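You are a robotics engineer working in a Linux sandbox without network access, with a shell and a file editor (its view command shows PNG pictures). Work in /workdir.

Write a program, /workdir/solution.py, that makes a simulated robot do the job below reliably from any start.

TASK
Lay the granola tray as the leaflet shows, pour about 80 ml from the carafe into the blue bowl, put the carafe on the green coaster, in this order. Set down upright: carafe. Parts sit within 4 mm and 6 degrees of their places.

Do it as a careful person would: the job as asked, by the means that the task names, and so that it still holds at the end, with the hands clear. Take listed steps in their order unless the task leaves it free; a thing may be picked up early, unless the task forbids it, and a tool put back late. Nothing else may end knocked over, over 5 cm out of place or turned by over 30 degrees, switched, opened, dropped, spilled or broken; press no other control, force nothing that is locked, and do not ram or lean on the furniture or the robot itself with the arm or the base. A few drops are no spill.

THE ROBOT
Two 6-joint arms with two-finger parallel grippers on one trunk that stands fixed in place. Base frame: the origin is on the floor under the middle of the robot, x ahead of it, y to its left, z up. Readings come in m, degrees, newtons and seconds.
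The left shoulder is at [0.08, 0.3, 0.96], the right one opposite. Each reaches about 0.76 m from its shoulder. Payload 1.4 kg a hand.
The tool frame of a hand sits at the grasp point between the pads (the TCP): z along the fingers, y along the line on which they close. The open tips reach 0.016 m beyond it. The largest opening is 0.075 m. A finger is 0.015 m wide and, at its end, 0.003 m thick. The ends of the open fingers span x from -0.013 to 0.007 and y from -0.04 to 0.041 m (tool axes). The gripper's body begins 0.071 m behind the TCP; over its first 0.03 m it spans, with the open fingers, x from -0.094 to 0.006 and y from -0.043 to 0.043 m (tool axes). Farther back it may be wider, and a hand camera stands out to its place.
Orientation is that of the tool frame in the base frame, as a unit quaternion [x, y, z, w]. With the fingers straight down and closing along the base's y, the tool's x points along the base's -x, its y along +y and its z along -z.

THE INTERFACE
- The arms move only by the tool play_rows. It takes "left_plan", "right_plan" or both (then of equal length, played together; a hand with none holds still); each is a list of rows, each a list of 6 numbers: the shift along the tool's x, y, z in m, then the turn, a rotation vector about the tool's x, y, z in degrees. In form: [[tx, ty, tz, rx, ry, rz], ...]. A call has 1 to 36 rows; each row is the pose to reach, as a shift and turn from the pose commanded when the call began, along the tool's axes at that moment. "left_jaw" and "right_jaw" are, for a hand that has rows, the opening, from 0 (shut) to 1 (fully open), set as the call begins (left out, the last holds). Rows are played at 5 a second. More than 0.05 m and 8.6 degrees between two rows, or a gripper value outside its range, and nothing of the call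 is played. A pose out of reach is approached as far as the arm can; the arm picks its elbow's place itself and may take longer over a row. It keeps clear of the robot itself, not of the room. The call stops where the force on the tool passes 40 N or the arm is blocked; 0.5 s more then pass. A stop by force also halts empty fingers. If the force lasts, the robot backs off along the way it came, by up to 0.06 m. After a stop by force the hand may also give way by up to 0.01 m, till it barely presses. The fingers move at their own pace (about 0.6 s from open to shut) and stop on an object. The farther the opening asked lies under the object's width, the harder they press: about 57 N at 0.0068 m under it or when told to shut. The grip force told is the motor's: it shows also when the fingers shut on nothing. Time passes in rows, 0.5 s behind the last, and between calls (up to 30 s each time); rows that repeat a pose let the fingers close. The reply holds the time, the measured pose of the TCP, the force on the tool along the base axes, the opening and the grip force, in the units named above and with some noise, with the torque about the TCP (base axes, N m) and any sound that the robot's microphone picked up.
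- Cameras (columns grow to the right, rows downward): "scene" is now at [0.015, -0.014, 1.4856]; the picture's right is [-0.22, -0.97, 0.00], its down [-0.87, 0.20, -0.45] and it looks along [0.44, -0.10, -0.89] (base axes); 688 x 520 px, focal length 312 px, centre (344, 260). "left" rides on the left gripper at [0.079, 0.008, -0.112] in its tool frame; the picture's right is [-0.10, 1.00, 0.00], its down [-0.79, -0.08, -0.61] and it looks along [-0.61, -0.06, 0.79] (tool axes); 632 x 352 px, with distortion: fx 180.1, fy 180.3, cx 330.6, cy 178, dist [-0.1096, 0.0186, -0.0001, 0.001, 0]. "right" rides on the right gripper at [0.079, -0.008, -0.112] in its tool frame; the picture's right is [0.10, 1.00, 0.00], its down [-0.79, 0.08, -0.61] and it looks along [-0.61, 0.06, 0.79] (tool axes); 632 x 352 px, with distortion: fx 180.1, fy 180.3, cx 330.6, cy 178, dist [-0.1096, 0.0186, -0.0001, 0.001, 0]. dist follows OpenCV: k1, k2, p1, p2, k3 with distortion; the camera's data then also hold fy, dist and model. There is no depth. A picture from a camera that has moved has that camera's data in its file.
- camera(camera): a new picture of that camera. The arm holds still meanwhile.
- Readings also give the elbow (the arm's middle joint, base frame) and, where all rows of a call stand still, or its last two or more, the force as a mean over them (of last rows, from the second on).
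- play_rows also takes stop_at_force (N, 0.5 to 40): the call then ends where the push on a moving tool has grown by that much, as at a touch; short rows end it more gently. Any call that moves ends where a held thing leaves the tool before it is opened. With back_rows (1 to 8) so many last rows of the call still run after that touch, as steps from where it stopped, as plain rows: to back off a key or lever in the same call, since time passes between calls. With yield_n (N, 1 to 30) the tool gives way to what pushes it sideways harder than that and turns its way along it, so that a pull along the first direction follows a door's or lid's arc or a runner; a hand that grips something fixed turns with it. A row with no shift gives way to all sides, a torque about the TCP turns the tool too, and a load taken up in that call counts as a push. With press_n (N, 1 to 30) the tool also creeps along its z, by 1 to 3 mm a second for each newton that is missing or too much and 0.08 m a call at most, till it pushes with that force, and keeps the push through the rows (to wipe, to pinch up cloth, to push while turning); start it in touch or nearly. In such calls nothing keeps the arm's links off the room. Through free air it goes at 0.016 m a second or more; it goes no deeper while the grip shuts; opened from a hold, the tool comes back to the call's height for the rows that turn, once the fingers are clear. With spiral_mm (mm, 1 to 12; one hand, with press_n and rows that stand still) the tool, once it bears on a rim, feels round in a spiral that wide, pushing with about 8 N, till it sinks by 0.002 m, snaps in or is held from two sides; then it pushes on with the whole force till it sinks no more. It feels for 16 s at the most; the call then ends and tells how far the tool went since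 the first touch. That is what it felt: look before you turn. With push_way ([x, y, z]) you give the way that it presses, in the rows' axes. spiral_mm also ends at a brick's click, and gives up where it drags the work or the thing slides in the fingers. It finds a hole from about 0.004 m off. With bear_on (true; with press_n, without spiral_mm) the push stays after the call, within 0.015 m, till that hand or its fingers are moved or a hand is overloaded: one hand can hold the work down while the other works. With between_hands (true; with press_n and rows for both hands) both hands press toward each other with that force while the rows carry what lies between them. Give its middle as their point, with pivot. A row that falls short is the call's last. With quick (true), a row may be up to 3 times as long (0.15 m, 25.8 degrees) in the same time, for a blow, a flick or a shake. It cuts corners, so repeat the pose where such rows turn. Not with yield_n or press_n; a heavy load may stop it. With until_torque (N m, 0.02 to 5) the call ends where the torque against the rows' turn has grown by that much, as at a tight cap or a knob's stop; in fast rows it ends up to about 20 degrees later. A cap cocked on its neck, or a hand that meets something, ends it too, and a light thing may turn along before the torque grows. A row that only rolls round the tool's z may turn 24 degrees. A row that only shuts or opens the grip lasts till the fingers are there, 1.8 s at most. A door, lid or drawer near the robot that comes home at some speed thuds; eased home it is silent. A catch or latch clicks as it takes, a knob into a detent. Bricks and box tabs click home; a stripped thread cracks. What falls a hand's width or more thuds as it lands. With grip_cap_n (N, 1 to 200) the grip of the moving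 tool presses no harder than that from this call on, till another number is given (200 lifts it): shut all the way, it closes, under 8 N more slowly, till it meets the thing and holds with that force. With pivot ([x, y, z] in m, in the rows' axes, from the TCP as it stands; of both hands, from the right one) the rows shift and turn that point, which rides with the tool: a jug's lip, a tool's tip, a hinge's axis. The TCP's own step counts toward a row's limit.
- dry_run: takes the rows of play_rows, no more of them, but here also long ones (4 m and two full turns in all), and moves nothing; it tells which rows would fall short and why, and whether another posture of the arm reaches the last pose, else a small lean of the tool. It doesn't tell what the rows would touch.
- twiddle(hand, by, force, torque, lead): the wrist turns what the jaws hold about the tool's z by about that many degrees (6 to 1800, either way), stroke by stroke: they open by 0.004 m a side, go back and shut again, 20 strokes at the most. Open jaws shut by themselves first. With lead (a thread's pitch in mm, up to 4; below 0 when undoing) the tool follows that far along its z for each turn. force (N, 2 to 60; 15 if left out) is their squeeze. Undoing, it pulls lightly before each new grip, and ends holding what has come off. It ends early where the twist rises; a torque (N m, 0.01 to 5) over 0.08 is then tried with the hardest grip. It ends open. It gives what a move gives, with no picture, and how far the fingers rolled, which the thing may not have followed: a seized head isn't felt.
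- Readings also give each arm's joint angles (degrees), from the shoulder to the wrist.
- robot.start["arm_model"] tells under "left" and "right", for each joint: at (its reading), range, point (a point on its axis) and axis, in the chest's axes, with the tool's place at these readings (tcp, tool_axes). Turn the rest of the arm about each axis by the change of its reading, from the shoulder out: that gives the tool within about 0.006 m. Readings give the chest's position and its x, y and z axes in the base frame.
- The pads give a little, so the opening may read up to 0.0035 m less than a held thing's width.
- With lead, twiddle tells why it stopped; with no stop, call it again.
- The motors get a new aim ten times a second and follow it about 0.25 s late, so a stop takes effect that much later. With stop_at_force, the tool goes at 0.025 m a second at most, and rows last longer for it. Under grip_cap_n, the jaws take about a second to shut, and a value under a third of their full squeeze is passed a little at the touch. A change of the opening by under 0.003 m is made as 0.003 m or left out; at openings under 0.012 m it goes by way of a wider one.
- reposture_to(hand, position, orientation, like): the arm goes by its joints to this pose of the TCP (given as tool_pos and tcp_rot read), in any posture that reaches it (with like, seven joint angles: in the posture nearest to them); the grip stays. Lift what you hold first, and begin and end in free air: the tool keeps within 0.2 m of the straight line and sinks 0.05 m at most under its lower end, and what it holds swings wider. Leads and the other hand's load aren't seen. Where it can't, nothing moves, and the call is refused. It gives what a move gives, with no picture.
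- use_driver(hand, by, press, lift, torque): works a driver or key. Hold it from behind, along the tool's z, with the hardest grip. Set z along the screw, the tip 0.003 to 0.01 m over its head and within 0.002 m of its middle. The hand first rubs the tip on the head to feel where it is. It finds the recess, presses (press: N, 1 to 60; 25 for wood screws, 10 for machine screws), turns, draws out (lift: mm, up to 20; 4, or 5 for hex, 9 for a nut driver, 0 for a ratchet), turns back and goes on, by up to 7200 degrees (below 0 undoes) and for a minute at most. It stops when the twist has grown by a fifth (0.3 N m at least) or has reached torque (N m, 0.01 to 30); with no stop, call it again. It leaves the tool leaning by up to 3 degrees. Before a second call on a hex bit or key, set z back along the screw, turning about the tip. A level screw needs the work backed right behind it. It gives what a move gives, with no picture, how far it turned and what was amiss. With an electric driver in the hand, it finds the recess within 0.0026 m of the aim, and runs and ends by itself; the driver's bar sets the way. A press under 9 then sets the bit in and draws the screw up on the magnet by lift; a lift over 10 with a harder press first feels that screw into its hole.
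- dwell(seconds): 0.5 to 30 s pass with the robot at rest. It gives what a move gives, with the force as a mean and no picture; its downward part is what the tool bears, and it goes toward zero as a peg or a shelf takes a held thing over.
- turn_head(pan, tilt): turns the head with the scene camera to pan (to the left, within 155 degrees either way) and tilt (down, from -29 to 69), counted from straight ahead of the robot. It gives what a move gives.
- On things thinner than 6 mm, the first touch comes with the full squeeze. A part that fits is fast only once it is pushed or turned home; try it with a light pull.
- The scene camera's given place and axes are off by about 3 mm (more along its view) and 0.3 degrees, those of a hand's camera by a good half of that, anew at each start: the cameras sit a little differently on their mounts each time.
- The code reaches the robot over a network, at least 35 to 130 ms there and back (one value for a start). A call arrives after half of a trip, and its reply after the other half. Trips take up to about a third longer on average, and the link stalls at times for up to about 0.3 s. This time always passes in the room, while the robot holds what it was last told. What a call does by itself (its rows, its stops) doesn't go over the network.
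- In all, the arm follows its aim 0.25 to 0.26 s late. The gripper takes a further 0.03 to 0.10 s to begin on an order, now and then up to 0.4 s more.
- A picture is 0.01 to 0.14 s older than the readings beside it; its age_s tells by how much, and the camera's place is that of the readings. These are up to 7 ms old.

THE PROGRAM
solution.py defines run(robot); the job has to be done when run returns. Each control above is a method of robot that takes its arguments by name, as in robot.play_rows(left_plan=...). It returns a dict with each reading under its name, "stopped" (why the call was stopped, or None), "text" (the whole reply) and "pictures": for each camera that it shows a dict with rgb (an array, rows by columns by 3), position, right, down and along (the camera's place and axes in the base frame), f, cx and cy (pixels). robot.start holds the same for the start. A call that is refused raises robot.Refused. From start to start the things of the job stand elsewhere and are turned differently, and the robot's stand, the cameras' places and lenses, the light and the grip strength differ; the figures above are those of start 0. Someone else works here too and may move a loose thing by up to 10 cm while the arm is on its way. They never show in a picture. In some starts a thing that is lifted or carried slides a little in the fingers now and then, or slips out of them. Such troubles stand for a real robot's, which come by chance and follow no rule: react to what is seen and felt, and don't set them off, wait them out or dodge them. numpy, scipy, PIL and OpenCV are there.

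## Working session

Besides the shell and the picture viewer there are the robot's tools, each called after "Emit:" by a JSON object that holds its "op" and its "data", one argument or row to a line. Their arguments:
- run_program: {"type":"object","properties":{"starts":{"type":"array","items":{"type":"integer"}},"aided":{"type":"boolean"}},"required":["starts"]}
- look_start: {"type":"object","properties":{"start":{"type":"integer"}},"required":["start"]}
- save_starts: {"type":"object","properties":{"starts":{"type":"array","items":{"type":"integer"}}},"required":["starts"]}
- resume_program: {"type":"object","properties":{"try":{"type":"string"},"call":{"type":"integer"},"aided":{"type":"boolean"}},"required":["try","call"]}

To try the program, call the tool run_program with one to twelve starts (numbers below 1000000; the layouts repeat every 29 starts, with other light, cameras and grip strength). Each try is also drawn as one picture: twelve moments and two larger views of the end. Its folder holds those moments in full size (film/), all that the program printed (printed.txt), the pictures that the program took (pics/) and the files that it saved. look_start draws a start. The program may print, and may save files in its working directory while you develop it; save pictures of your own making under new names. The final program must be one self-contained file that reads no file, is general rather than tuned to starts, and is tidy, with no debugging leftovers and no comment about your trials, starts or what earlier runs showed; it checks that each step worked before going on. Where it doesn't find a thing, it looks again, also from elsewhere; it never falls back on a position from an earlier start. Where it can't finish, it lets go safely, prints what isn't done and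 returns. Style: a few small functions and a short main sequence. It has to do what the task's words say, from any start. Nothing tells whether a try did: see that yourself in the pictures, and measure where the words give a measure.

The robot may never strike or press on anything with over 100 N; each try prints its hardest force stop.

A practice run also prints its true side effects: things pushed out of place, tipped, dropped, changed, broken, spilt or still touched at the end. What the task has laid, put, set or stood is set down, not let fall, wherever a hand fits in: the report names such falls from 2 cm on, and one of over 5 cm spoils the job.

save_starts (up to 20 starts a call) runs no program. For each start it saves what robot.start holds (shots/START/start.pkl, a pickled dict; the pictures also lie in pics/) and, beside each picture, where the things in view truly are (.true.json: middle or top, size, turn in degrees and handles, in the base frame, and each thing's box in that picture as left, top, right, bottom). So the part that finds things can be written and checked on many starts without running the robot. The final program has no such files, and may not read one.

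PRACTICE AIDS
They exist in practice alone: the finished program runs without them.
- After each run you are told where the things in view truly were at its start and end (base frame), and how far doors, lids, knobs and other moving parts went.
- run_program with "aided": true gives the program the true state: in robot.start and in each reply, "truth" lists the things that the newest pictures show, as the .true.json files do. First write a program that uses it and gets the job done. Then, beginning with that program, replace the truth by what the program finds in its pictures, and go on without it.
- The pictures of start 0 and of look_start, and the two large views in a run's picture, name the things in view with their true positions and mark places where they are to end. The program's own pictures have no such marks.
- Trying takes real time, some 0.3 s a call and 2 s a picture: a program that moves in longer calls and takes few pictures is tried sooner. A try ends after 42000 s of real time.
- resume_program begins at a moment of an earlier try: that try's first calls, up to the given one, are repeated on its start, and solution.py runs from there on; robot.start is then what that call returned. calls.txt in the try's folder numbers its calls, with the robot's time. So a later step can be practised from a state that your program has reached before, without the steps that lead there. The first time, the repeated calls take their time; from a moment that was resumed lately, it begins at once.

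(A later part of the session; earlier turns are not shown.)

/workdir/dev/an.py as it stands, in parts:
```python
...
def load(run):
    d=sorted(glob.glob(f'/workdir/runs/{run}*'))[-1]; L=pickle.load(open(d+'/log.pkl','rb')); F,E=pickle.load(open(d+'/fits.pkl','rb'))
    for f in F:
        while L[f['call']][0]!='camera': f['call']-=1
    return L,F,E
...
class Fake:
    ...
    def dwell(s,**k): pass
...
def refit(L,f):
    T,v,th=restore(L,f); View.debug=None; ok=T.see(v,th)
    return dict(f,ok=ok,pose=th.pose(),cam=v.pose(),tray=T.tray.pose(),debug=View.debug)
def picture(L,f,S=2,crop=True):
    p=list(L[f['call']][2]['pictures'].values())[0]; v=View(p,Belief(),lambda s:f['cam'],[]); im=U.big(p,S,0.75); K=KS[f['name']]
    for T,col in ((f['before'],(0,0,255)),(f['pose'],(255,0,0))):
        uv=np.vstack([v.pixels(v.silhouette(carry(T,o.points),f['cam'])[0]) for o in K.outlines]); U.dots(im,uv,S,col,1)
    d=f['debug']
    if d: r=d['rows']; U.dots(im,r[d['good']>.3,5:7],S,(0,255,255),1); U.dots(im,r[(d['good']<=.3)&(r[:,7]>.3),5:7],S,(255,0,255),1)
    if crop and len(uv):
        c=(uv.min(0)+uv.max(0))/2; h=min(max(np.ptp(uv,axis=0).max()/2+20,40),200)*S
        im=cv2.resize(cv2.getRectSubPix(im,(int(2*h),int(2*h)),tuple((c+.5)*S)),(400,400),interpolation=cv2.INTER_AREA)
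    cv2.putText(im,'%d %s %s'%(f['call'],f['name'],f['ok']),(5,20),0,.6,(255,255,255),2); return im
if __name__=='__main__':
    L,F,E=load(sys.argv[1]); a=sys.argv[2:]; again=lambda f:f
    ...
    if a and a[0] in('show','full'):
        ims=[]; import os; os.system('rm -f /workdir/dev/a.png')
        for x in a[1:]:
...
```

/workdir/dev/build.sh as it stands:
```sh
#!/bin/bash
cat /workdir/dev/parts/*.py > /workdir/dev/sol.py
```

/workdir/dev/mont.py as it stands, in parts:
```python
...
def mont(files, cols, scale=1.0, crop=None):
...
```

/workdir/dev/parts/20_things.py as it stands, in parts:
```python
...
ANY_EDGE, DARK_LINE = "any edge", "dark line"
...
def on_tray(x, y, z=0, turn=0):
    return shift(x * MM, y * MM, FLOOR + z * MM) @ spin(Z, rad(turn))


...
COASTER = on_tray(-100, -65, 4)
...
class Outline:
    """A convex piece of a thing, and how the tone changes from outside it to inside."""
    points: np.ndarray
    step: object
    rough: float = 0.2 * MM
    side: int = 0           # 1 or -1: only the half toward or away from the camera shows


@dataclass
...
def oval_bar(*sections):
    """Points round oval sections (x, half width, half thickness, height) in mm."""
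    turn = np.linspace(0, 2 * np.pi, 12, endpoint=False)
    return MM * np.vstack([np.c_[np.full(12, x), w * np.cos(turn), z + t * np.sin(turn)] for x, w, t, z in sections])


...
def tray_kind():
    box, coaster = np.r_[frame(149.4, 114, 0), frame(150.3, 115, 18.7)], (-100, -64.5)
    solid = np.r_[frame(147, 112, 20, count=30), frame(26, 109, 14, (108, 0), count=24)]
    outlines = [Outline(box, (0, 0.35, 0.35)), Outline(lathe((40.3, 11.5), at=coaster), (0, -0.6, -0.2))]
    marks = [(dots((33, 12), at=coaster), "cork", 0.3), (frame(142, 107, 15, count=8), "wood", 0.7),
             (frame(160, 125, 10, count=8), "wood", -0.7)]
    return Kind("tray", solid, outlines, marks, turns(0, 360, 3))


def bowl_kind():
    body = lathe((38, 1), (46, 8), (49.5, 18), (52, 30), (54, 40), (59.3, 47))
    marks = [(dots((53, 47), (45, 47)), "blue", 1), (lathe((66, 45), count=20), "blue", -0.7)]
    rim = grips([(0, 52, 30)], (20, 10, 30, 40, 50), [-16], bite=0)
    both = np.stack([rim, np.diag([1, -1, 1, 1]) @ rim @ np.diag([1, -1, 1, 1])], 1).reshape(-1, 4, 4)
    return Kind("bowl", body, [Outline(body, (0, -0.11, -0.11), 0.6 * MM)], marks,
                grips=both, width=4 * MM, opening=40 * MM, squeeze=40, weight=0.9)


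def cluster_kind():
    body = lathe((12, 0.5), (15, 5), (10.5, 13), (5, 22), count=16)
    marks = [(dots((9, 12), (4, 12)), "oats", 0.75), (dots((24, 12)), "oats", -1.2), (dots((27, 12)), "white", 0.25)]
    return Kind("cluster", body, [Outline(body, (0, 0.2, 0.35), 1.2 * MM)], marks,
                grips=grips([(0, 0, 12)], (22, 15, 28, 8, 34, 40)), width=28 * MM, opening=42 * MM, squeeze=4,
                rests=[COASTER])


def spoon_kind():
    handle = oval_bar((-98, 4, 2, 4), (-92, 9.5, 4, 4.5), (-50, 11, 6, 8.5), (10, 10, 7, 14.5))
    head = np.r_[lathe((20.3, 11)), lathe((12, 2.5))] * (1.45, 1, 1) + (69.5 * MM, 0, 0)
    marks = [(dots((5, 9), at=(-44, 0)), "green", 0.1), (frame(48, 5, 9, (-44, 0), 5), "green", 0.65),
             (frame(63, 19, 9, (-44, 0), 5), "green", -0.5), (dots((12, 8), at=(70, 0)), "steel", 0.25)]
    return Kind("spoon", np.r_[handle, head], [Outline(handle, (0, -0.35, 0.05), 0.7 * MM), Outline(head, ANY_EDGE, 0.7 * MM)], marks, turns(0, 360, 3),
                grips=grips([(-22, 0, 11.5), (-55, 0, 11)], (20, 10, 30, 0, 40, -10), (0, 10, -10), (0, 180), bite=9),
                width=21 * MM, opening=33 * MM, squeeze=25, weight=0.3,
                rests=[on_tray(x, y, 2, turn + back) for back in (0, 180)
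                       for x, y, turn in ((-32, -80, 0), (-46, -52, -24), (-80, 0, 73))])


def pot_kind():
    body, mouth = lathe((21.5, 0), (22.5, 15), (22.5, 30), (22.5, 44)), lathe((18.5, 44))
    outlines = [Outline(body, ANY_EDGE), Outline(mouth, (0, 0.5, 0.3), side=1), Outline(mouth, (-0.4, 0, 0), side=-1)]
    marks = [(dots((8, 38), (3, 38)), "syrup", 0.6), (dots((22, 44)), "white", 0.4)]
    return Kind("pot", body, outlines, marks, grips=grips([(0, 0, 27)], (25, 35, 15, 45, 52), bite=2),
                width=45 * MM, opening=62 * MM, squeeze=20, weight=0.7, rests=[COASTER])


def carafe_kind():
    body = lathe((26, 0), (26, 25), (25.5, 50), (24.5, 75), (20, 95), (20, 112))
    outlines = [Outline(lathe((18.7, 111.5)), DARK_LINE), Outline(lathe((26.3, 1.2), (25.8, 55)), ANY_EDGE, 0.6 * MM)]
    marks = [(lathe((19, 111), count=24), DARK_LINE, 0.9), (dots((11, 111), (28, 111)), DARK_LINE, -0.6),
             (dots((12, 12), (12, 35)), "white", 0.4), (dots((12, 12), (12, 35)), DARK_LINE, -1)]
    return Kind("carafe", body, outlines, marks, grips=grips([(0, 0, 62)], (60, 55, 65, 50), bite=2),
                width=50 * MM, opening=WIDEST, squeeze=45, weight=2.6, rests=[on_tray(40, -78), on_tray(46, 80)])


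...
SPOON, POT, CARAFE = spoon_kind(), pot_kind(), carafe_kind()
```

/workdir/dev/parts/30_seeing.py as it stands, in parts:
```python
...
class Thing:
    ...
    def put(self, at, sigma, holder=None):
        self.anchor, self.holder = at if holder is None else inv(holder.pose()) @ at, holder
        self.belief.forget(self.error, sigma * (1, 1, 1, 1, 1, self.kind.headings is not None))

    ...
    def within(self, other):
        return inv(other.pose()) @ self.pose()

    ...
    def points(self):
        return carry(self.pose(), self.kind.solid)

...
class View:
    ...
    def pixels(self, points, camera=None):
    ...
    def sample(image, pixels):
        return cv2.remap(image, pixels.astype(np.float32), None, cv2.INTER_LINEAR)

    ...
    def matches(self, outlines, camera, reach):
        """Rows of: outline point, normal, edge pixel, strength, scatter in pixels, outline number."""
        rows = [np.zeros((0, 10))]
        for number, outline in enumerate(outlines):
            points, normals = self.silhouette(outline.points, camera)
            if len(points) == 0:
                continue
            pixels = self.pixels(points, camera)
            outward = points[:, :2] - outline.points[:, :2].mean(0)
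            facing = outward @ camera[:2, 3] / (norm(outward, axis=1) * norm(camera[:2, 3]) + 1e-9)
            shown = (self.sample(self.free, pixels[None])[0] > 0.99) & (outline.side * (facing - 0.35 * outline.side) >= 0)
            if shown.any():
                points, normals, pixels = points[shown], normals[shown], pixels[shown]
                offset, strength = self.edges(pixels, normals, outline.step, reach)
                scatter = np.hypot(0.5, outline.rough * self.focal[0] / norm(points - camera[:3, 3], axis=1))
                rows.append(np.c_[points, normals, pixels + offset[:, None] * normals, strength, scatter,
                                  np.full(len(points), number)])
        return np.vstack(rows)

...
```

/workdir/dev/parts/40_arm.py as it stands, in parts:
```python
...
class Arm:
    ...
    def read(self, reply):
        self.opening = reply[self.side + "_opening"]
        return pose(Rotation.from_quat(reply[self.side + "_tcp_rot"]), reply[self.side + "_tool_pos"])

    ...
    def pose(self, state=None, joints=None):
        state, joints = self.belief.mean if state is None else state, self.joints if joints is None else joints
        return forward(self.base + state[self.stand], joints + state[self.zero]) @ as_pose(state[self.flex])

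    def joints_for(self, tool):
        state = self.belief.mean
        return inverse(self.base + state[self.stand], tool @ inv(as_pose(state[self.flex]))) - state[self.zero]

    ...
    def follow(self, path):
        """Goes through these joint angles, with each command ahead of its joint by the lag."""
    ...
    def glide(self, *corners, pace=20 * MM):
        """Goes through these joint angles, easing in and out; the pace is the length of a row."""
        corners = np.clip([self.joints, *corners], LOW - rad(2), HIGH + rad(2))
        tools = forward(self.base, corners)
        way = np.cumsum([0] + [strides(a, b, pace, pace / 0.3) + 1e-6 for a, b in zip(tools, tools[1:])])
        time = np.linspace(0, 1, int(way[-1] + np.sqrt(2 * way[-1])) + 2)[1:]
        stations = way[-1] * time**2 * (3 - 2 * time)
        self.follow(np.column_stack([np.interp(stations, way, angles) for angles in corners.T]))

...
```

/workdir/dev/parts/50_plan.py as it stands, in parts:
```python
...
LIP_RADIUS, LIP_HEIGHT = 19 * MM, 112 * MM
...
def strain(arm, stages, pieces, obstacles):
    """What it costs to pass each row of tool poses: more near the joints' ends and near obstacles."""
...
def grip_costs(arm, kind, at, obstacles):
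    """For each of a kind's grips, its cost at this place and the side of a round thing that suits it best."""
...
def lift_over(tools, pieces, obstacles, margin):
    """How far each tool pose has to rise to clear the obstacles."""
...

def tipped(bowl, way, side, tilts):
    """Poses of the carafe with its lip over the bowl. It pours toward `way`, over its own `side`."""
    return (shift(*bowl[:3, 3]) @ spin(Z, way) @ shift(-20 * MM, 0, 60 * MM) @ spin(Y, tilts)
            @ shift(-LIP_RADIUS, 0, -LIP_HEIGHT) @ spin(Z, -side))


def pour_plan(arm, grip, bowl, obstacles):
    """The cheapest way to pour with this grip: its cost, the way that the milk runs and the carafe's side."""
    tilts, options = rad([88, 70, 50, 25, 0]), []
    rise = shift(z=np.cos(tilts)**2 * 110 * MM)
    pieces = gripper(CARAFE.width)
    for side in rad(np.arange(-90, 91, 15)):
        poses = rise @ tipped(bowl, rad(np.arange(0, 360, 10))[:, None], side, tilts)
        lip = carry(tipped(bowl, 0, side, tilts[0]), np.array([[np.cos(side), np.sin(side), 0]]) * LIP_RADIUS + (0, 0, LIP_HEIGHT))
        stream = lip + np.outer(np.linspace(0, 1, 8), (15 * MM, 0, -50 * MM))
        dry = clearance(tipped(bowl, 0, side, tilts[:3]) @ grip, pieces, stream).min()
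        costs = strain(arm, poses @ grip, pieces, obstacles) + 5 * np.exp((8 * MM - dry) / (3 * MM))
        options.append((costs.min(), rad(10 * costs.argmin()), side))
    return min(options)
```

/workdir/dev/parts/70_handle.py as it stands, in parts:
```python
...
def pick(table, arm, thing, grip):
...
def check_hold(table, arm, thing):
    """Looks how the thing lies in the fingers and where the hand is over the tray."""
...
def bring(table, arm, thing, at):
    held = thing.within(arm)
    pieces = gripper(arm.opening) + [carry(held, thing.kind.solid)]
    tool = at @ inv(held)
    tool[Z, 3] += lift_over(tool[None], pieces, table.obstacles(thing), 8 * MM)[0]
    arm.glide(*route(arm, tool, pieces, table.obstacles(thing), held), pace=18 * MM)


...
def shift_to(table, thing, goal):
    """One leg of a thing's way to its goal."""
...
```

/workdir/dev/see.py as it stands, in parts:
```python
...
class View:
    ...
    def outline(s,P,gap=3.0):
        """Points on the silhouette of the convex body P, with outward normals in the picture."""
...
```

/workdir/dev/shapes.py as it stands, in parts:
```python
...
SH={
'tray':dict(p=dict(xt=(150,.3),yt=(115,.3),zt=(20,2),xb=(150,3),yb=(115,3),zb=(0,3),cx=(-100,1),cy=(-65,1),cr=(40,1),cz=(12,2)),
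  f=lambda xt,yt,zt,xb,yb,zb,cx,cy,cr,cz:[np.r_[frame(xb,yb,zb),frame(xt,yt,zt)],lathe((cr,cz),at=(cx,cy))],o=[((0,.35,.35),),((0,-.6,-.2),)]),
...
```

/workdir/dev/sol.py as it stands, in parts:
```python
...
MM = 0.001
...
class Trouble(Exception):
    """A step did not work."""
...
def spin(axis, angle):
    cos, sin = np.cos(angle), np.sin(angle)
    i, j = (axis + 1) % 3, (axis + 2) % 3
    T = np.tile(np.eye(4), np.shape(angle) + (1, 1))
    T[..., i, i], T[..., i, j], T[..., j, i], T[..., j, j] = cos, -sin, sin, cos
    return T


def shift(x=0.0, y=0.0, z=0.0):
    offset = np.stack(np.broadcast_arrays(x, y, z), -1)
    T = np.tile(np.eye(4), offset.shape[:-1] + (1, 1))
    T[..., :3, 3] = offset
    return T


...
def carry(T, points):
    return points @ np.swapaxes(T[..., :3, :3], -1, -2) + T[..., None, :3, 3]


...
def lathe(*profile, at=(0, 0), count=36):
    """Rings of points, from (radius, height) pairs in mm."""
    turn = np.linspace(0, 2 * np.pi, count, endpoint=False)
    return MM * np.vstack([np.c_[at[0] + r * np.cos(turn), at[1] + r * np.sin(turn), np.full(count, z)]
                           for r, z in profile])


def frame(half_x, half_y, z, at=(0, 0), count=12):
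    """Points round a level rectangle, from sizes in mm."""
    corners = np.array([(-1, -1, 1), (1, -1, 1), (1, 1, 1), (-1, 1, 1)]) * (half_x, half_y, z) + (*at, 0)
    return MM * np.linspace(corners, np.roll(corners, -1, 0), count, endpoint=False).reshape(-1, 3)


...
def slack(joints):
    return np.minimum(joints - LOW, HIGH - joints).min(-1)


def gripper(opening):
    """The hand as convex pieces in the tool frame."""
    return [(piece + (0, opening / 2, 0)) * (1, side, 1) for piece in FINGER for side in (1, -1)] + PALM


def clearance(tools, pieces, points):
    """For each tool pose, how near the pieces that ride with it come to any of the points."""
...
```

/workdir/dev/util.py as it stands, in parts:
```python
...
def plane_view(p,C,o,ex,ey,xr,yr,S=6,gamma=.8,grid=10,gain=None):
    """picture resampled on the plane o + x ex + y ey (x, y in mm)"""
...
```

Emit:
{"op": "resume_program", "data": {
  "try": "016_start15",
  "call": 444,
  "aided": true
}}

```text
start 15: the program ran to its end; ended at 616 s after 15 calls; force stops 0; side effects: spilled 68 ml or g; breakfast bottle is still touched; something was spilt; picture: runs/020_start15/film.png
truly, at the start (base frame, m): blue bowl middle [0.504, 0.252, 0.768], turned -88.0 degrees; breakfast spoon middle [0.423, -0.495, 0.754], turned -23.0 degrees; syrup pot middle [0.404, -0.362, 0.766], turned -113.0 degrees; large granola cluster middle [0.365, 0.362, 0.755], turned -88.0 degrees; large granola cluster middle [0.348, 0.292, 0.755], turned -38.0 degrees; large granola cluster middle [0.37, 0.223, 0.755], turned 12.0 degrees; bamboo granola tray middle [0.461, -0.057, 0.75], turned -78.0 degrees; carafe middle [0.543, -0.405, 0.8], turned -113.0 degrees; green coaster top [0.377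, 0.028, 0.752], turned 102.0 degrees; breakfast parts tray middle [0.442, 0.295, 0.745], turned -88.0 degrees; breakfast fittings tray middle [0.453, -0.426, 0.745], turned -113.0 degrees; breakfast leaflet middle [0.722, 0.003, 0.873], turned -90.0 degrees
truly, at the end (base frame, m): blue bowl middle [0.472, -0.046, 0.772], turned -85.0 degrees; breakfast spoon middle [0.484, -0.163, 0.758], turned 11.0 degrees; syrup pot middle [0.507, 0.062, 0.77], turned 19.0 degrees; large granola cluster middle [0.461, -0.035, 0.763], turned 2.0 degrees; large granola cluster middle [0.491, -0.04, 0.763], turned 105.0 degrees; bamboo granola tray middle [0.461, -0.056, 0.75], turned -78.0 degrees; carafe middle [0.314, -0.043, 0.845], turned -32.0 degrees; green coaster top [0.377, 0.028, 0.752], turned 102.0 degrees; breakfast parts tray middle [0.443, 0.295, 0.745], turned -88.0 degrees; breakfast leaflet middle [0.722, 0.003, 0.873], turned -90.0 degrees; breakfast fittings tray middle [0.453, -0.426, 0.745], turned -113.0 degrees
29.253377131091703 -60 30 30
slack [29. 36. 38. 39.]
level look 2
4 44.9 [(47, [1.0, -0.0, -2.0])]
10 80.4 [(82, [2.0, -2.0, -3.0])]
level look 13
```

```bash
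cd /workdir/dev; cat > lv.py <<'E'
from an import *
def rect(L,F,c,S=6):
    f=[f for f in F if f['call']<=c and f['name']=='carafe'][-1]; f=refit(L,f); p=L[f['call']][2]['pictures']['right']; P=f['pose']
    C=inv(P)@f['cam']; d=-C[:3,3]*(1,1,0); d/=norm(d); o=-d*.0255      # plane that touches the near wall
    im=U.plane_view(p,C,o,np.cross(d,[0,0,1]),[0,0,1],(-30,30),(-4,116),S=S,gain=(1,99.5)); cv2.putText(im,'%d cam %.0f'%(f['call'],C[2,3]*1e3),(5,20),0,.7,(0,0,255),2); return im
if __name__=='__main__':
    ims=[]
    for a in sys.argv[1:]:
        run,cs=a.split(':'); L,F,E=load(run); ims+=[rect(L,F,int(c)) for c in cs.split(',')]
    cv2.imwrite('/workdir/dev/a.png',U.mont(ims,min(5,len(ims)),1))
E
python lv.py 020:2,13 015:69 017:63 018:39
```

```text
(no output)
```

View /workdir/dev/a.png

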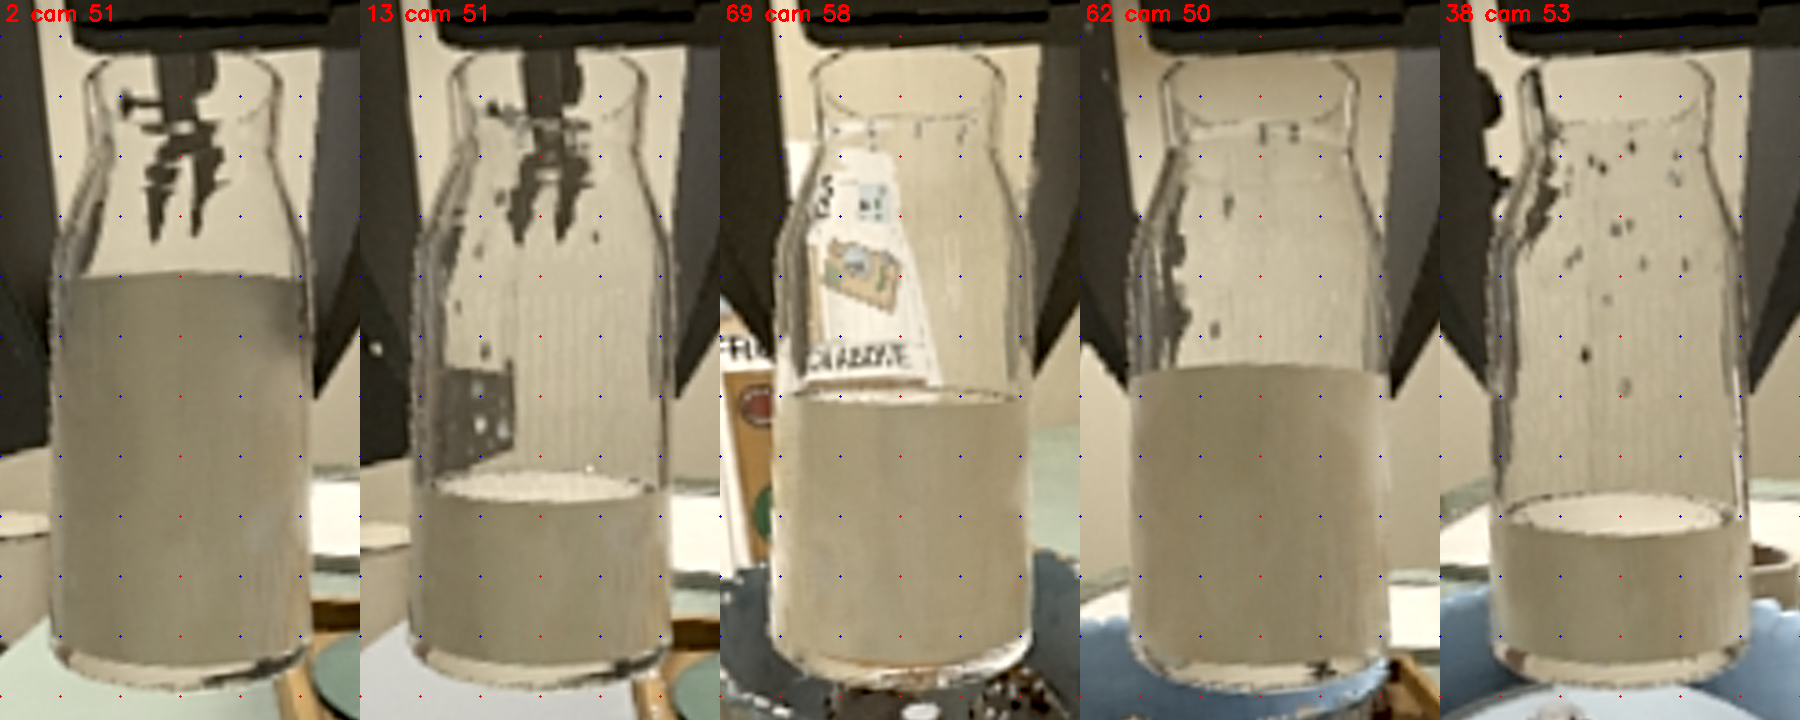

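```bash
cd /workdir/dev; python - <<'E'
import numpy as np
def left(th,prof,lip,head):
    z=np.arange(5,112,.25); r=np.interp(z,*zip(*prof)); th=np.radians(th)
    top=np.max(z*np.cos(th)-r*np.sin(th))+head      # highest point of the lower wall
    x=np.clip((z*np.cos(th)-top)/np.sin(th)/r,-1,1)  # wet where x/r beyond this
    return (r*r*(np.arccos(x)-x*np.sqrt(1-x*x))).sum()*.25/(np.pi*23.8**2)+5
for prof,head in (([(5,23.8),(75,23.8),(98,16.2),(112,17)],0),([(5,23.8),(75,23.8),(98,16.2),(112,17)],1),([(5,23.8),(75,23.8),(98,16.2),(112,17)],2),([(5,23.8),(75,23.8),(98,16.2),(112,17)],3)):
    print(head,[(t,round(left(t,prof,0,head),1)) for t in (55,60,65,70,74,76,78,80,82,83,86,88,90,92,95)])
E
sed -i 's/zt=(20,2)/zt=(19,2)/' shapes.py; time python ba.py 014,015,016,017,018 11
```

```text
0 [(55, np.float64(82.1)), (60, np.float64(77.3)), (65, np.float64(70.5)), (70, np.float64(60.5)), (74, np.float64(50.3)), (76, np.float64(45.0)), (78, np.float64(39.7)), (80, np.float64(34.4)), (82, np.float64(29.4)), (83, np.float64(26.9)), (86, np.float64(19.9)), (88, np.float64(16.2)), (90, np.float64(13.2)), (92, np.float64(10.4)), (95, np.float64(8.0))]
1 [(55, np.float64(83.4)), (60, np.float64(78.8)), (65, np.float64(72.4)), (70, np.float64(62.8)), (74, np.float64(52.7)), (76, np.float64(47.4)), (78, np.float64(42.1)), (80, np.float64(36.8)), (82, np.float64(31.7)), (83, np.float64(29.2)), (86, np.float64(22.0)), (88, np.float64(18.1)), (90, np.float64(15.0)), (92, np.float64(12.1)), (95, np.float64(9.3))]
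2 [(55, np.float64(84.6)), (60, np.float64(80.3)), (65, np.float64(74.2)), (70, np.float64(65.1)), (74, np.float64(55.2)), (76, np.float64(49.9)), (78, np.float64(44.6)), (80, np.float64(39.2)), (82, np.float64(34.0)), (83, np.float64(31.5)), (86, np.float64(24.1)), (88, np.float64(20.2)), (90, np.float64(16.9)), (92, np.float64(13.9)), (95, np.float64(10.9))]
3 [(55, np.float64(85.9)), (60, np.float64(81.7)), (65, np.float64(76.0)), (70, np.float64(67.4)), (74, np.float64(57.7)), (76, np.float64(52.4)), (78, np.float64(47.1)), (80, np.float64(41.7)), (82, np.float64(36.5)), (83, np.float64(33.9)), (86, np.float64(26.4)), (88, np.float64(22.4)), (90, np.float64(18.9)), (92, np.float64(15.8)), (95, np.float64(12.6))]
372 fits 1723 unknowns
('tray', 0) 20481 strong 0.91 good 0.76 mad 0.33 px
('tray', 1) 6716 strong 0.87 good 0.59 mad 0.64 px
('bowl', 0) 3721 strong 0.97 good 0.88 mad 0.84 px
('cluster', 0) 2510 strong 0.94 good 0.90 mad 1.18 px
('spoon', 0) 1932 strong 0.98 good 0.93 mad 0.64 px
('spoon', 1) 838 strong 0.99 good 0.92 mad 0.70 px
('pot', 0) 1418 strong 0.97 good 0.66 mad 0.84 px
('pot', 1) 460 strong 0.59 good 0.58 mad 0.49 px
('pot', 2) 430 strong 1.00 good 0.94 mad 0.50 px
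('carafe', 0) 1025 strong 0.43 good 0.28 mad 1.06 px
('carafe', 1) 4462 strong 0.85 good 0.74 mad 0.87 px
tray xt=150.5(0.1), yt=114.8(0.1), zt=17.9(0.2), xb=149.2(0.2), yb=113.8(0.2), zb=-0.2(0.2), cx=-100.2(0.1), cy=-64.5(0.1), cr=40.2(0.1), cz=11.3(0.2)
bowl r1=41.1(0.9), z1=0.7(0.9), r8=46.7(0.2), r18=49.0(3.0), r30=52.0(3.0), rt=59.8(0.1), zt=47.3(0.3)
cluster r0=12.7(0.6), z0=1.1(0.8), r1=14.9(0.2), z1=6.2(0.7), r2=11.7(0.4), r3=5.7(0.9), z3=21.8(1.0)
spoon x0=-98.5(0.4), w1=10.8(0.3), t1=5.6(0.9), z1=5.4(0.7), w2=10.9(0.2), t2=7.3(0.6), z2=9.0(0.6), x3=10.7(0.6), w3=8.6(0.3), t3=6.3(0.7), z3=15.6(0.6), hx=68.1(0.5), hl=30.3(0.4), hw=20.7(0.3), hz=10.1(0.5), hb=2.4(1.2), ht=0.8(0.9)
pot r0=22.3(0.3), z0=1.8(0.6), r1=22.4(0.2), rt=22.5(0.2), zt=42.5(0.4), m=18.6(0.3), mz=44.1(0.4), n=18.0(0.3), nz=43.8(0.4)
carafe r=18.7(0.3), z=111.3(0.3), r0=26.4(0.1), z0=1.0(0.3), r1=25.6(0.2)
flex rms [0.9 0.7 0.9] [1.6 1.8 1.7] /10
real	1m51.032s
user	1m49.468s
sys	0m2.802s
```

```bash
cd /workdir/dev; python - <<'E'
p='parts/20_things.py'; s=open(p).read()
s=s.replace("np.r_[frame(149.4, 114, 0), frame(150.3, 115, 18.7)], (-100, -64.5)","np.r_[frame(149.2, 114, 0), frame(150.3, 115, 18)], (-100, -64.5)")
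s=s.replace("lathe((40.3, 11.5), at=coaster)","lathe((40.2, 11.3), at=coaster)")
s=s.replace("lathe((12, 0.5), (15, 5), (10.5, 13), (5, 22), count=16)","lathe((12.7, 1), (14.9, 6), (11.7, 13), (5.7, 21.8), count=16)")
s=s.replace("lathe((38, 1), (46, 8), (49.5, 18), (52, 30), (54, 40), (59.3, 47))","lathe((41, 0.7), (46.7, 8), (49, 18), (52, 30), (54, 40), (59.8, 47.3))")
s=s.replace("oval_bar((-98, 4, 2, 4), (-92, 9.5, 4, 4.5), (-50, 11, 6, 8.5), (10, 10, 7, 14.5))","oval_bar((-98.5, 4, 2, 5.4), (-92.5, 10.8, 5.6, 5.4), (-50, 10.9, 7.3, 9), (10.7, 8.6, 6.3, 15.6))")
s=s.replace("np.r_[lathe((20.3, 11)), lathe((12, 2.5))] * (1.45, 1, 1) + (69.5 * MM, 0, 0)","lathe((20.7, 10), (12.4, 2.4)) * (1.46, 1, 1) + (68.3 * MM, 0, 0)")
s=s.replace("lathe((21.5, 0), (22.5, 15), (22.5, 30), (22.5, 44)), lathe((18.5, 44))","lathe((22.3, 1.8), (22.4, 15), (22.5, 30), (22.5, 42.5)), lathe((18.3, 44))")
s=s.replace("Outline(lathe((18.7, 111.5)), DARK_LINE), Outline(lathe((26.3, 1.2), (25.8, 55)), ANY_EDGE, 0.6 * MM)","Outline(lathe((18.7, 111.3)), DARK_LINE), Outline(lathe((26.4, 1), (25.6, 55)), ANY_EDGE, 0.6 * MM)")
open(p,'w').write(s)
E
./build.sh; python an.py 015 re carafe; python an.py 020 re carafe; python an.py 016 re carafe 100 130; python an.py 020 re show 2 4 10 13; cat ev1.py ev2.py
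```

```text
== pick ['right', 'carafe'] | 3 cara 79/115  [ 4.6 -2.1  1.9] | 6 cara 91/122  [ 6.1 -1.4  2.3] | 13 cara 79/118  [ 6.  -1.5  2.5] | 15 cara 67/105  [ 6.1 -1.5  2.6] | 18 cara* 74/111  [ 3.6 -1.8  0.8] t2/0 | 20 cara* 79/111  [-4.5  5.4  2.4] t1/3 | 69 cara* 83/112  [-3.1  4.8  3.7] t1/3 
== set_down ['right', 'carafe'] | 76 cara* 75/110  [-4.9  5.8  4.1] t0/2 | 84 cara* 76/109  [-5.2  3.2  3.8] t1/3 | 89 cara* 81/111  [-5.2  3.1  2.8] t1/3 | 91 cara* 79/108  [-6.3  3.9  3.3] t1/3 
== release ['right', 'carafe', 'tray'] 
== survey []
2 cara* 70/105  [-2.4  1.7  3.5] t1/4 | 4 cara* 74/105  [-1.   1.4  2.3] t45/47 | 13 cara* 73/105  [-0.9 -0.5  1.6] t0/2
== pick ['right', 'carafe'] | 112 cara 74/116  [2.7 0.6 1.1] | 115 cara 85/124  [2.3 0.5 0.8] | 119 cara 75/117  [2.6 0.3 1. ] | 122 cara 66/107  [1.5 0.7 0.9] t2/0 | 125 cara* 69/106  [ 1.9 -0.3  1.6] t2/0 
== mark []
import sys,pickle; sys.path.insert(0,'/workdir/dev')
from sol import *
import util as U, time
np.set_printoptions(precision=1,suppress=True,linewidth=200)
class Fake:
    def __init__(s,st): s.start=st
    def camera(s,camera): return s.next
KIND={'bamboo':TRAY,'bowl':BOWL,'cluster':CLUSTER,'spoon':SPOON,'syrup':POT,'carafe':CARAFE}
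def tp(t,z=0.744): return shift(*t['centre'][:2],z)@spin(Z,rad(t['yaw']))
def overlay(v,th,S=4,size=90):
    d=v.debug; cam=inv(th.pose())@v.pose(); r=d['rows']; uv=v.pixels(r[:,:3],cam); c=uv.mean(0)
    im=U.big({'rgb':v.rgb},S,0.7); U.dots(im,uv,S,(255,0,0),1); U.dots(im,r[d['good']>.3,5:7],S,(0,255,255),1); U.dots(im,r[(d['good']<=.3)&(r[:,7]>.3),5:7],S,(0,0,255),1)
    h=max(np.ptp(uv,axis=0).max()/2+12,25)*S
    return cv2.resize(cv2.getRectSubPix(im,(int(2*h),int(2*h)),tuple((c+.5)*S)),(size*4,size*4),interpolation=cv2.INTER_AREA)
def process(run,cb):
    L=pickle.load(open(run+'/log.pkl','rb')); rb=Fake(L[0][2]); B=Belief(); arms={h:Arm(rb,B,h) for h in ('left','right')}
    se=B.add(spread(3,5,.3,.3)); tray=Thing(B,TRAY); th=Thing(B,None); i=0
    for n,k,r in L[1:]:
        if n!='camera': continue
        c=k['camera']; tr=r['truth']; rb.next=r
        if c=='scene':
            C=camera_pose(r['pictures'][c]); v=View(r['pictures'][c],B,lambda s,C=C:C@as_pose(s[se]),se)
            if tray.anchor is None: T0=tp(U.truth_of(tr,'bamboo')[0],.74); tray.put(T0,spread(.3,0,0,.3))
        else: v=arms[c].look()
        ok=v.fit(tray); cb(i,c,v,tray,ok,T0,B,arms,se)
        name={2:'bowl',3:'cluster',4:'cluster',6:'spoon',7:'syrup',8:'carafe'}.get(i)
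        if name:
            t=U.truth_of(tr,name); t=min(t,key=lambda t:norm(np.subtract(t['centre'],arms[c].pose()[:3,3]))); th.kind=KIND[name]; th.put(tp(t),spread(3,1,0.2,3))
            ok=v.fit(th); cb(i,c,v,th,ok,tp(t),B,arms,se)
        i+=1
if __name__=='__main__':
    ims=[]
    def cb(i,c,v,th,ok,T,B,arms,se):
        if not hasattr(v,'debug'): return
        d=v.debug; e=as_twist(inv(T)@th.pose())
        if th.kind is not TRAY or i==0: print(i,c,th.kind.name,ok,'%d/%d'%(d['good'].sum(),len(d['good'])),'doubt %.0f'%d['doubt'],'swell',np.round(d['swell']*10),'err',(th.pose()-T)[:3,3]*1e3,'%.1f'%deg(e[5]),*([B.mean[se][:3]*1e3] if i==0 else []))
        if i in (2,4,6,7,8) and th.kind is not TRAY: ims.append(overlay(v,th))
        del v.debug
    for s in sys.argv[1:]: process(f'/workdir/runs/009_start{s}',cb)
    cv2.imwrite('/workdir/dev/a.png',U.mont(ims,5,1))
from ev1 import *
import glob,json
def cases():
    for s in (0,1,3,6,9,11,14,18):
        c,p,r,tr=U.pics(f'/workdir/runs/009_start{s}')[3]; yield 'r%d'%s,p,tr
    if len(sys.argv)>1:
      for s in range(40):
        yield 's%d'%s,pickle.load(open(f'/workdir/shots/{s}/start.pkl','rb'))['pictures']['scene'],json.load(open(glob.glob(f'/workdir/shots/{s}/pics/*scene*.true.json')[0]))['things']
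for name,p,tr in cases():
    C=camera_pose(p); v=View(p,Belief(),lambda s:C,[]); t0=time.time()
    A=area(.25,.75,-.7,.55,.74); cast=np.median(v.sample(v.tone,v.pixels(A)).reshape(-1,3),0).astype(np.float32)
    A=area(.45,.95,-.35,.35,.74); f=search(v,LEAFLET,cast,A,1); Lf=f[0][1]; line='%s leaf %.2f (%.0f,%.0f,%.0f)'%(name,f[0][0],*(Lf[:2,3]*1e3),deg(heading(Lf)))
    for t in U.truth_of(tr,'breakfast leaflet'): line+='[%.0f,%.0f,%.0f]'%(t['centre'][0]*1e3-96,t['centre'][1]*1e3,t['yaw']+90)
    for n,K in KIND.items():
        A=area(.15,.8,-.8,.7,.74 if K is TRAY else .744); loc=carry(inv(Lf),A); ok=~((loc[...,0]>-.02)&(np.abs(loc[...,1])<.3))
        f=search(v,K,cast,A,ok); Ts=[tp(t) for t in U.truth_of(tr,n) if 'centre' in t]
        good=[[(s,norm((G-T)[:2,3])*1e3,deg(heading(inv(G)@T))) for s,T in f if norm((G-T)[:2,3])<.02][:1] for G in Ts]; good=sum(good,[])
        bad=[(s,T) for s,T in f if all(norm((G-T)[:2,3])>.05 for G in Ts)]
        line+=' | %s '%K.name[:4]+(('%.2f e%.0f'%(min(g[0] for g in good),max(g[1] for g in good))+(' y%.0f'%good[0][2] if K.headings is not None else '')) if len(good)>=max(1,len(Ts)) else 'MISS')+(' /%.2f@%.0f,%.0f'%(bad[0][0],*bad[0][1][:2,3]*100) if bad else '')
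    print(line,'%.1fs'%(time.time()-t0))
```

View /workdir/dev/a.png

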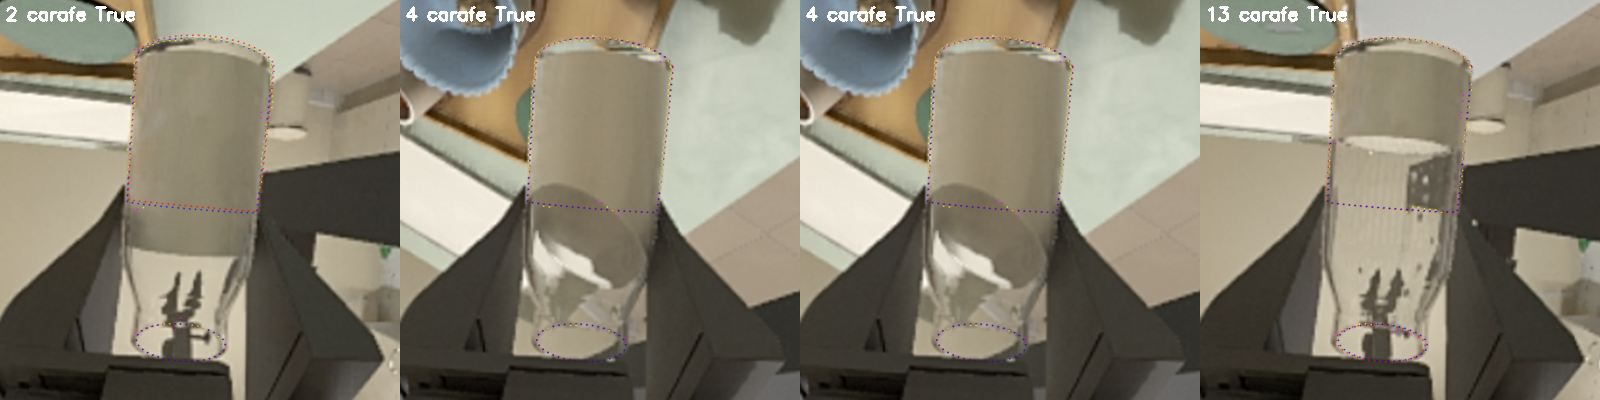

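```bash
cd /workdir/dev; python - <<'E'
p='parts/20_things.py'; s=open(p).read()
s=s.replace("    side: int = 0           # 1 or -1: only the half toward or away from the camera shows\n",
"""    side: int = 0           # 1 or -1: only the half toward or away from the camera shows
    top: float = np.inf     # nothing shows above this height
""")
s=s.replace("Outline(lathe((26.4, 1), (25.6, 55)), ANY_EDGE, 0.6 * MM)]","\n                Outline(lathe((26.4, 1), (25.6, 55), (25.3, 74)), ANY_EDGE, 0.6 * MM, top=72 * MM)]")
s=s.replace("DARK_LINE), \n","DARK_LINE),\n")
s=s.replace("rests=[on_tray(40, -78), on_tray(46, 80)])","rests=[on_tray(40, -78)])")
open(p,'w').write(s)
p='parts/30_seeing.py'; s=open(p).read()
s=s.replace("""            shown = (self.sample(self.free, pixels[None])[0] > 0.99) & (outline.side * (facing - 0.35 * outline.side) >= 0)
""","""            shown = (self.sample(self.free, pixels[None])[0] > 0.99) & (points[:, Z] < outline.top)
            shown &= outline.side * (facing - 0.35 * outline.side) >= 0
""")
open(p,'w').write(s)
p='parts/50_plan.py'; s=open(p).read()
s=s[:s.index("def tipped(")]+'''def tipped(bowl, way, side, tilts):
    """Poses of the carafe with its lip over the bowl's middle. It pours toward `way`, over its own `side`."""
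    return (shift(*bowl[:3, 3]) @ spin(Z, way) @ shift(z=60 * MM) @ spin(Y, tilts)
            @ shift(-LIP_RADIUS, 0, -LIP_HEIGHT) @ spin(Z, -side))


def pour_plan(arm, grip, bowl, obstacles):
    """The cheapest way to pour with this grip: its cost, the way that the milk runs and the carafe's side."""
    tilts, ways, options = rad([90, 70, 50, 25, 0]), rad(np.arange(0, 360, 10)), []
    rise, pieces = shift(z=np.cos(tilts) * 110 * MM), gripper(CARAFE.width)
    stream = bowl[:3, 3] + MM * np.linspace((0, 0, 60), (15, 0, 10), 8)
    for side in rad(np.arange(-60, 61, 15)):
        dry = clearance(tipped(bowl, 0, side, tilts[:3]) @ grip, pieces, stream).min()
        costs = strain(arm, rise @ tipped(bowl, ways[:, None], side, tilts) @ grip, pieces, obstacles)
        options.append((costs.min() + 5 * np.exp((8 * MM - dry) / (3 * MM)), ways[costs.argmin()], side))
    return min(options)


'''
open(p,'w').write(s)
p='parts/40_arm.py'; s=open(p).read()
s=s.replace('''        corners = np.clip([self.joints, *corners], LOW - rad(2), HIGH + rad(2))
''','''        if slack(corners[-1]) < rad(-4):
            raise Trouble(f"the {self.side} arm cannot reach")
        corners = np.clip([self.joints, *corners], LOW - rad(2), HIGH + rad(2))
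''')
open(p,'w').write(s)
E
cat > parts/80_pour.py <<'E'
# ---------------------------------------------------------------- pouring

PORTION, ML_PER_METRE = 80, 1780
# The level of the milk that stays in the carafe, against the tilt that it has had.
LEVELS, TILTS = MM * np.array([10, 14.5, 21.5, 31, 42.5, 54, 64, 71, 79]), rad([94, 90, 86, 82, 78, 74, 70, 66, 60])
HEIGHTS = MM * np.arange(10, 96, 0.5)


def milk_line(view, carafe):
    """For each height in the carafe, how much of an edge runs level round its near side."""
    at = carafe.pose()
    eye, up = (inv(at) @ view.pose())[:3, 3], at[Z, :3]
    arc = np.arctan2(eye[Y], eye[X]) + rad(np.linspace(-55, 55, 30))
    x, y = 24.5 * MM * np.cos(arc), 24.5 * MM * np.sin(arc)
    surfaces = np.stack(np.broadcast_arrays(x, y, HEIGHTS[:, None] - (up[X] * x + up[Y] * y) / up[Z]), -1)
    below, above = (view.sample(view.tone, view.pixels(carry(at @ shift(z=z), surfaces))) for z in (-MM, MM))
    return np.tanh(norm(uniform_filter1d(above - below, 5, axis=1) * (1, 2, 2), axis=2) / 0.15).mean(1)


def milk_level(lines):
    """The lowest clear edge that these pictures agree on, for the milk below it is plain."""
    line = gaussian_filter1d(np.mean(lines, 0), 1)
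    scores = line - np.r_[np.zeros(8), np.maximum.accumulate(line)[:-8]]
    return HEIGHTS[scores.argmax()]


def take_carafe(table):
    """Picks the carafe up with a grip that serves for pouring and for the coaster too."""
    carafe, obstacles, options = table.carafe, table.obstacles(table.carafe), []
    for arm in table.arms:
        take, sides = grip_costs(arm, CARAFE, carafe.pose(), obstacles)
        costs = take + grip_costs(arm, CARAFE, table.tray.pose() @ COASTER, obstacles)[0]
        options += [(cost + pour_plan(arm, grip, table.bowl.pose(), obstacles)[0], arm, side, grip)
                    for cost, side, grip in zip(costs, sides, CARAFE.grips)]
    cost, arm, side, grip = min(options, key=lambda option: option[0])
    if cost > 12:
        shift_to(table, carafe, table.tray.pose() @ CARAFE.rests[0])
        raise Trouble("the carafe had to be brought nearer")
    carafe.put(carafe.pose() @ side, ROUGH)
    pick(table, arm, carafe, grip)
    return arm


def tip(table, arm, plan, start, end, speed):
    """Tilts the carafe about its lip, as low over the bowl as it can go; the speed is in degrees a second."""
    held = table.carafe.within(arm)
    tilts = np.linspace(start, end, int(5 * abs(deg(end - start)) / speed) + 2)
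    tools = tipped(table.bowl.pose(), *plan, tilts) @ inv(held)
    lift = lift_over(tools, hand_with(arm, table.carafe), table.obstacles(table.carafe), 8 * MM)
    arm.follow(arm.joints_for(shift(z=lift) @ tools))


def gauge(table, arm, plan, start):
    """Reads the level of the milk, from two tilts. It leaves the carafe tilted, short of pouring."""
    lines = []
    for tilt in rad([5, 22]):
        tip(table, arm, plan, start, tilt, 20)
        lines.append(milk_line(check_hold(table, arm, table.carafe), table.carafe))
        start = tilt
    return milk_level(lines)


def pour(table, arm):
    carafe = table.carafe
    _, *plan = pour_plan(arm, inv(carafe.within(arm)), table.bowl.pose(), table.obstacles(carafe))
    bring(table, arm, carafe, tipped(table.bowl.pose(), *plan, rad(5)))
    level, extra = gauge(table, arm, plan, rad(5)), 0
    table.first_level = table.first_level or level
    goal = table.first_level - PORTION / ML_PER_METRE
    for _ in range(4):
        if (level - goal) * ML_PER_METRE < 7:
            return
        tilt = min(np.interp(goal + MM, LEVELS, TILTS) + extra, rad(96))
        tip(table, arm, plan, rad(22), rad(45), 20)
        check_hold(table, arm, carafe)
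        tip(table, arm, plan, rad(45), tilt, 8)
        table.robot.dwell(seconds=3)
        level = gauge(table, arm, plan, tilt)
        extra = tilt - np.interp(level, LEVELS, TILTS)
        print(f"{(table.first_level - level) * ML_PER_METRE:.0f} ml poured")
    raise Trouble("too little milk came out")


E
cat parts/70_handle.py | grep -n "check_hold\|def "
```

```text
3:def pick(table, arm, thing, grip):
26:    check_hold(table, arm, thing)
29:def check_hold(table, arm, thing):
38:def bring(table, arm, thing, at):
46:def set_down(table, arm, thing, place):
49:    if not check_hold(table, arm, thing):
60:def release(arm, thing, support):
69:def misfit(thing, goal):
74:def let_go(table, thing, origin):
85:def shift_to(table, thing, goal):
101:def lay(table, thing, place):
```

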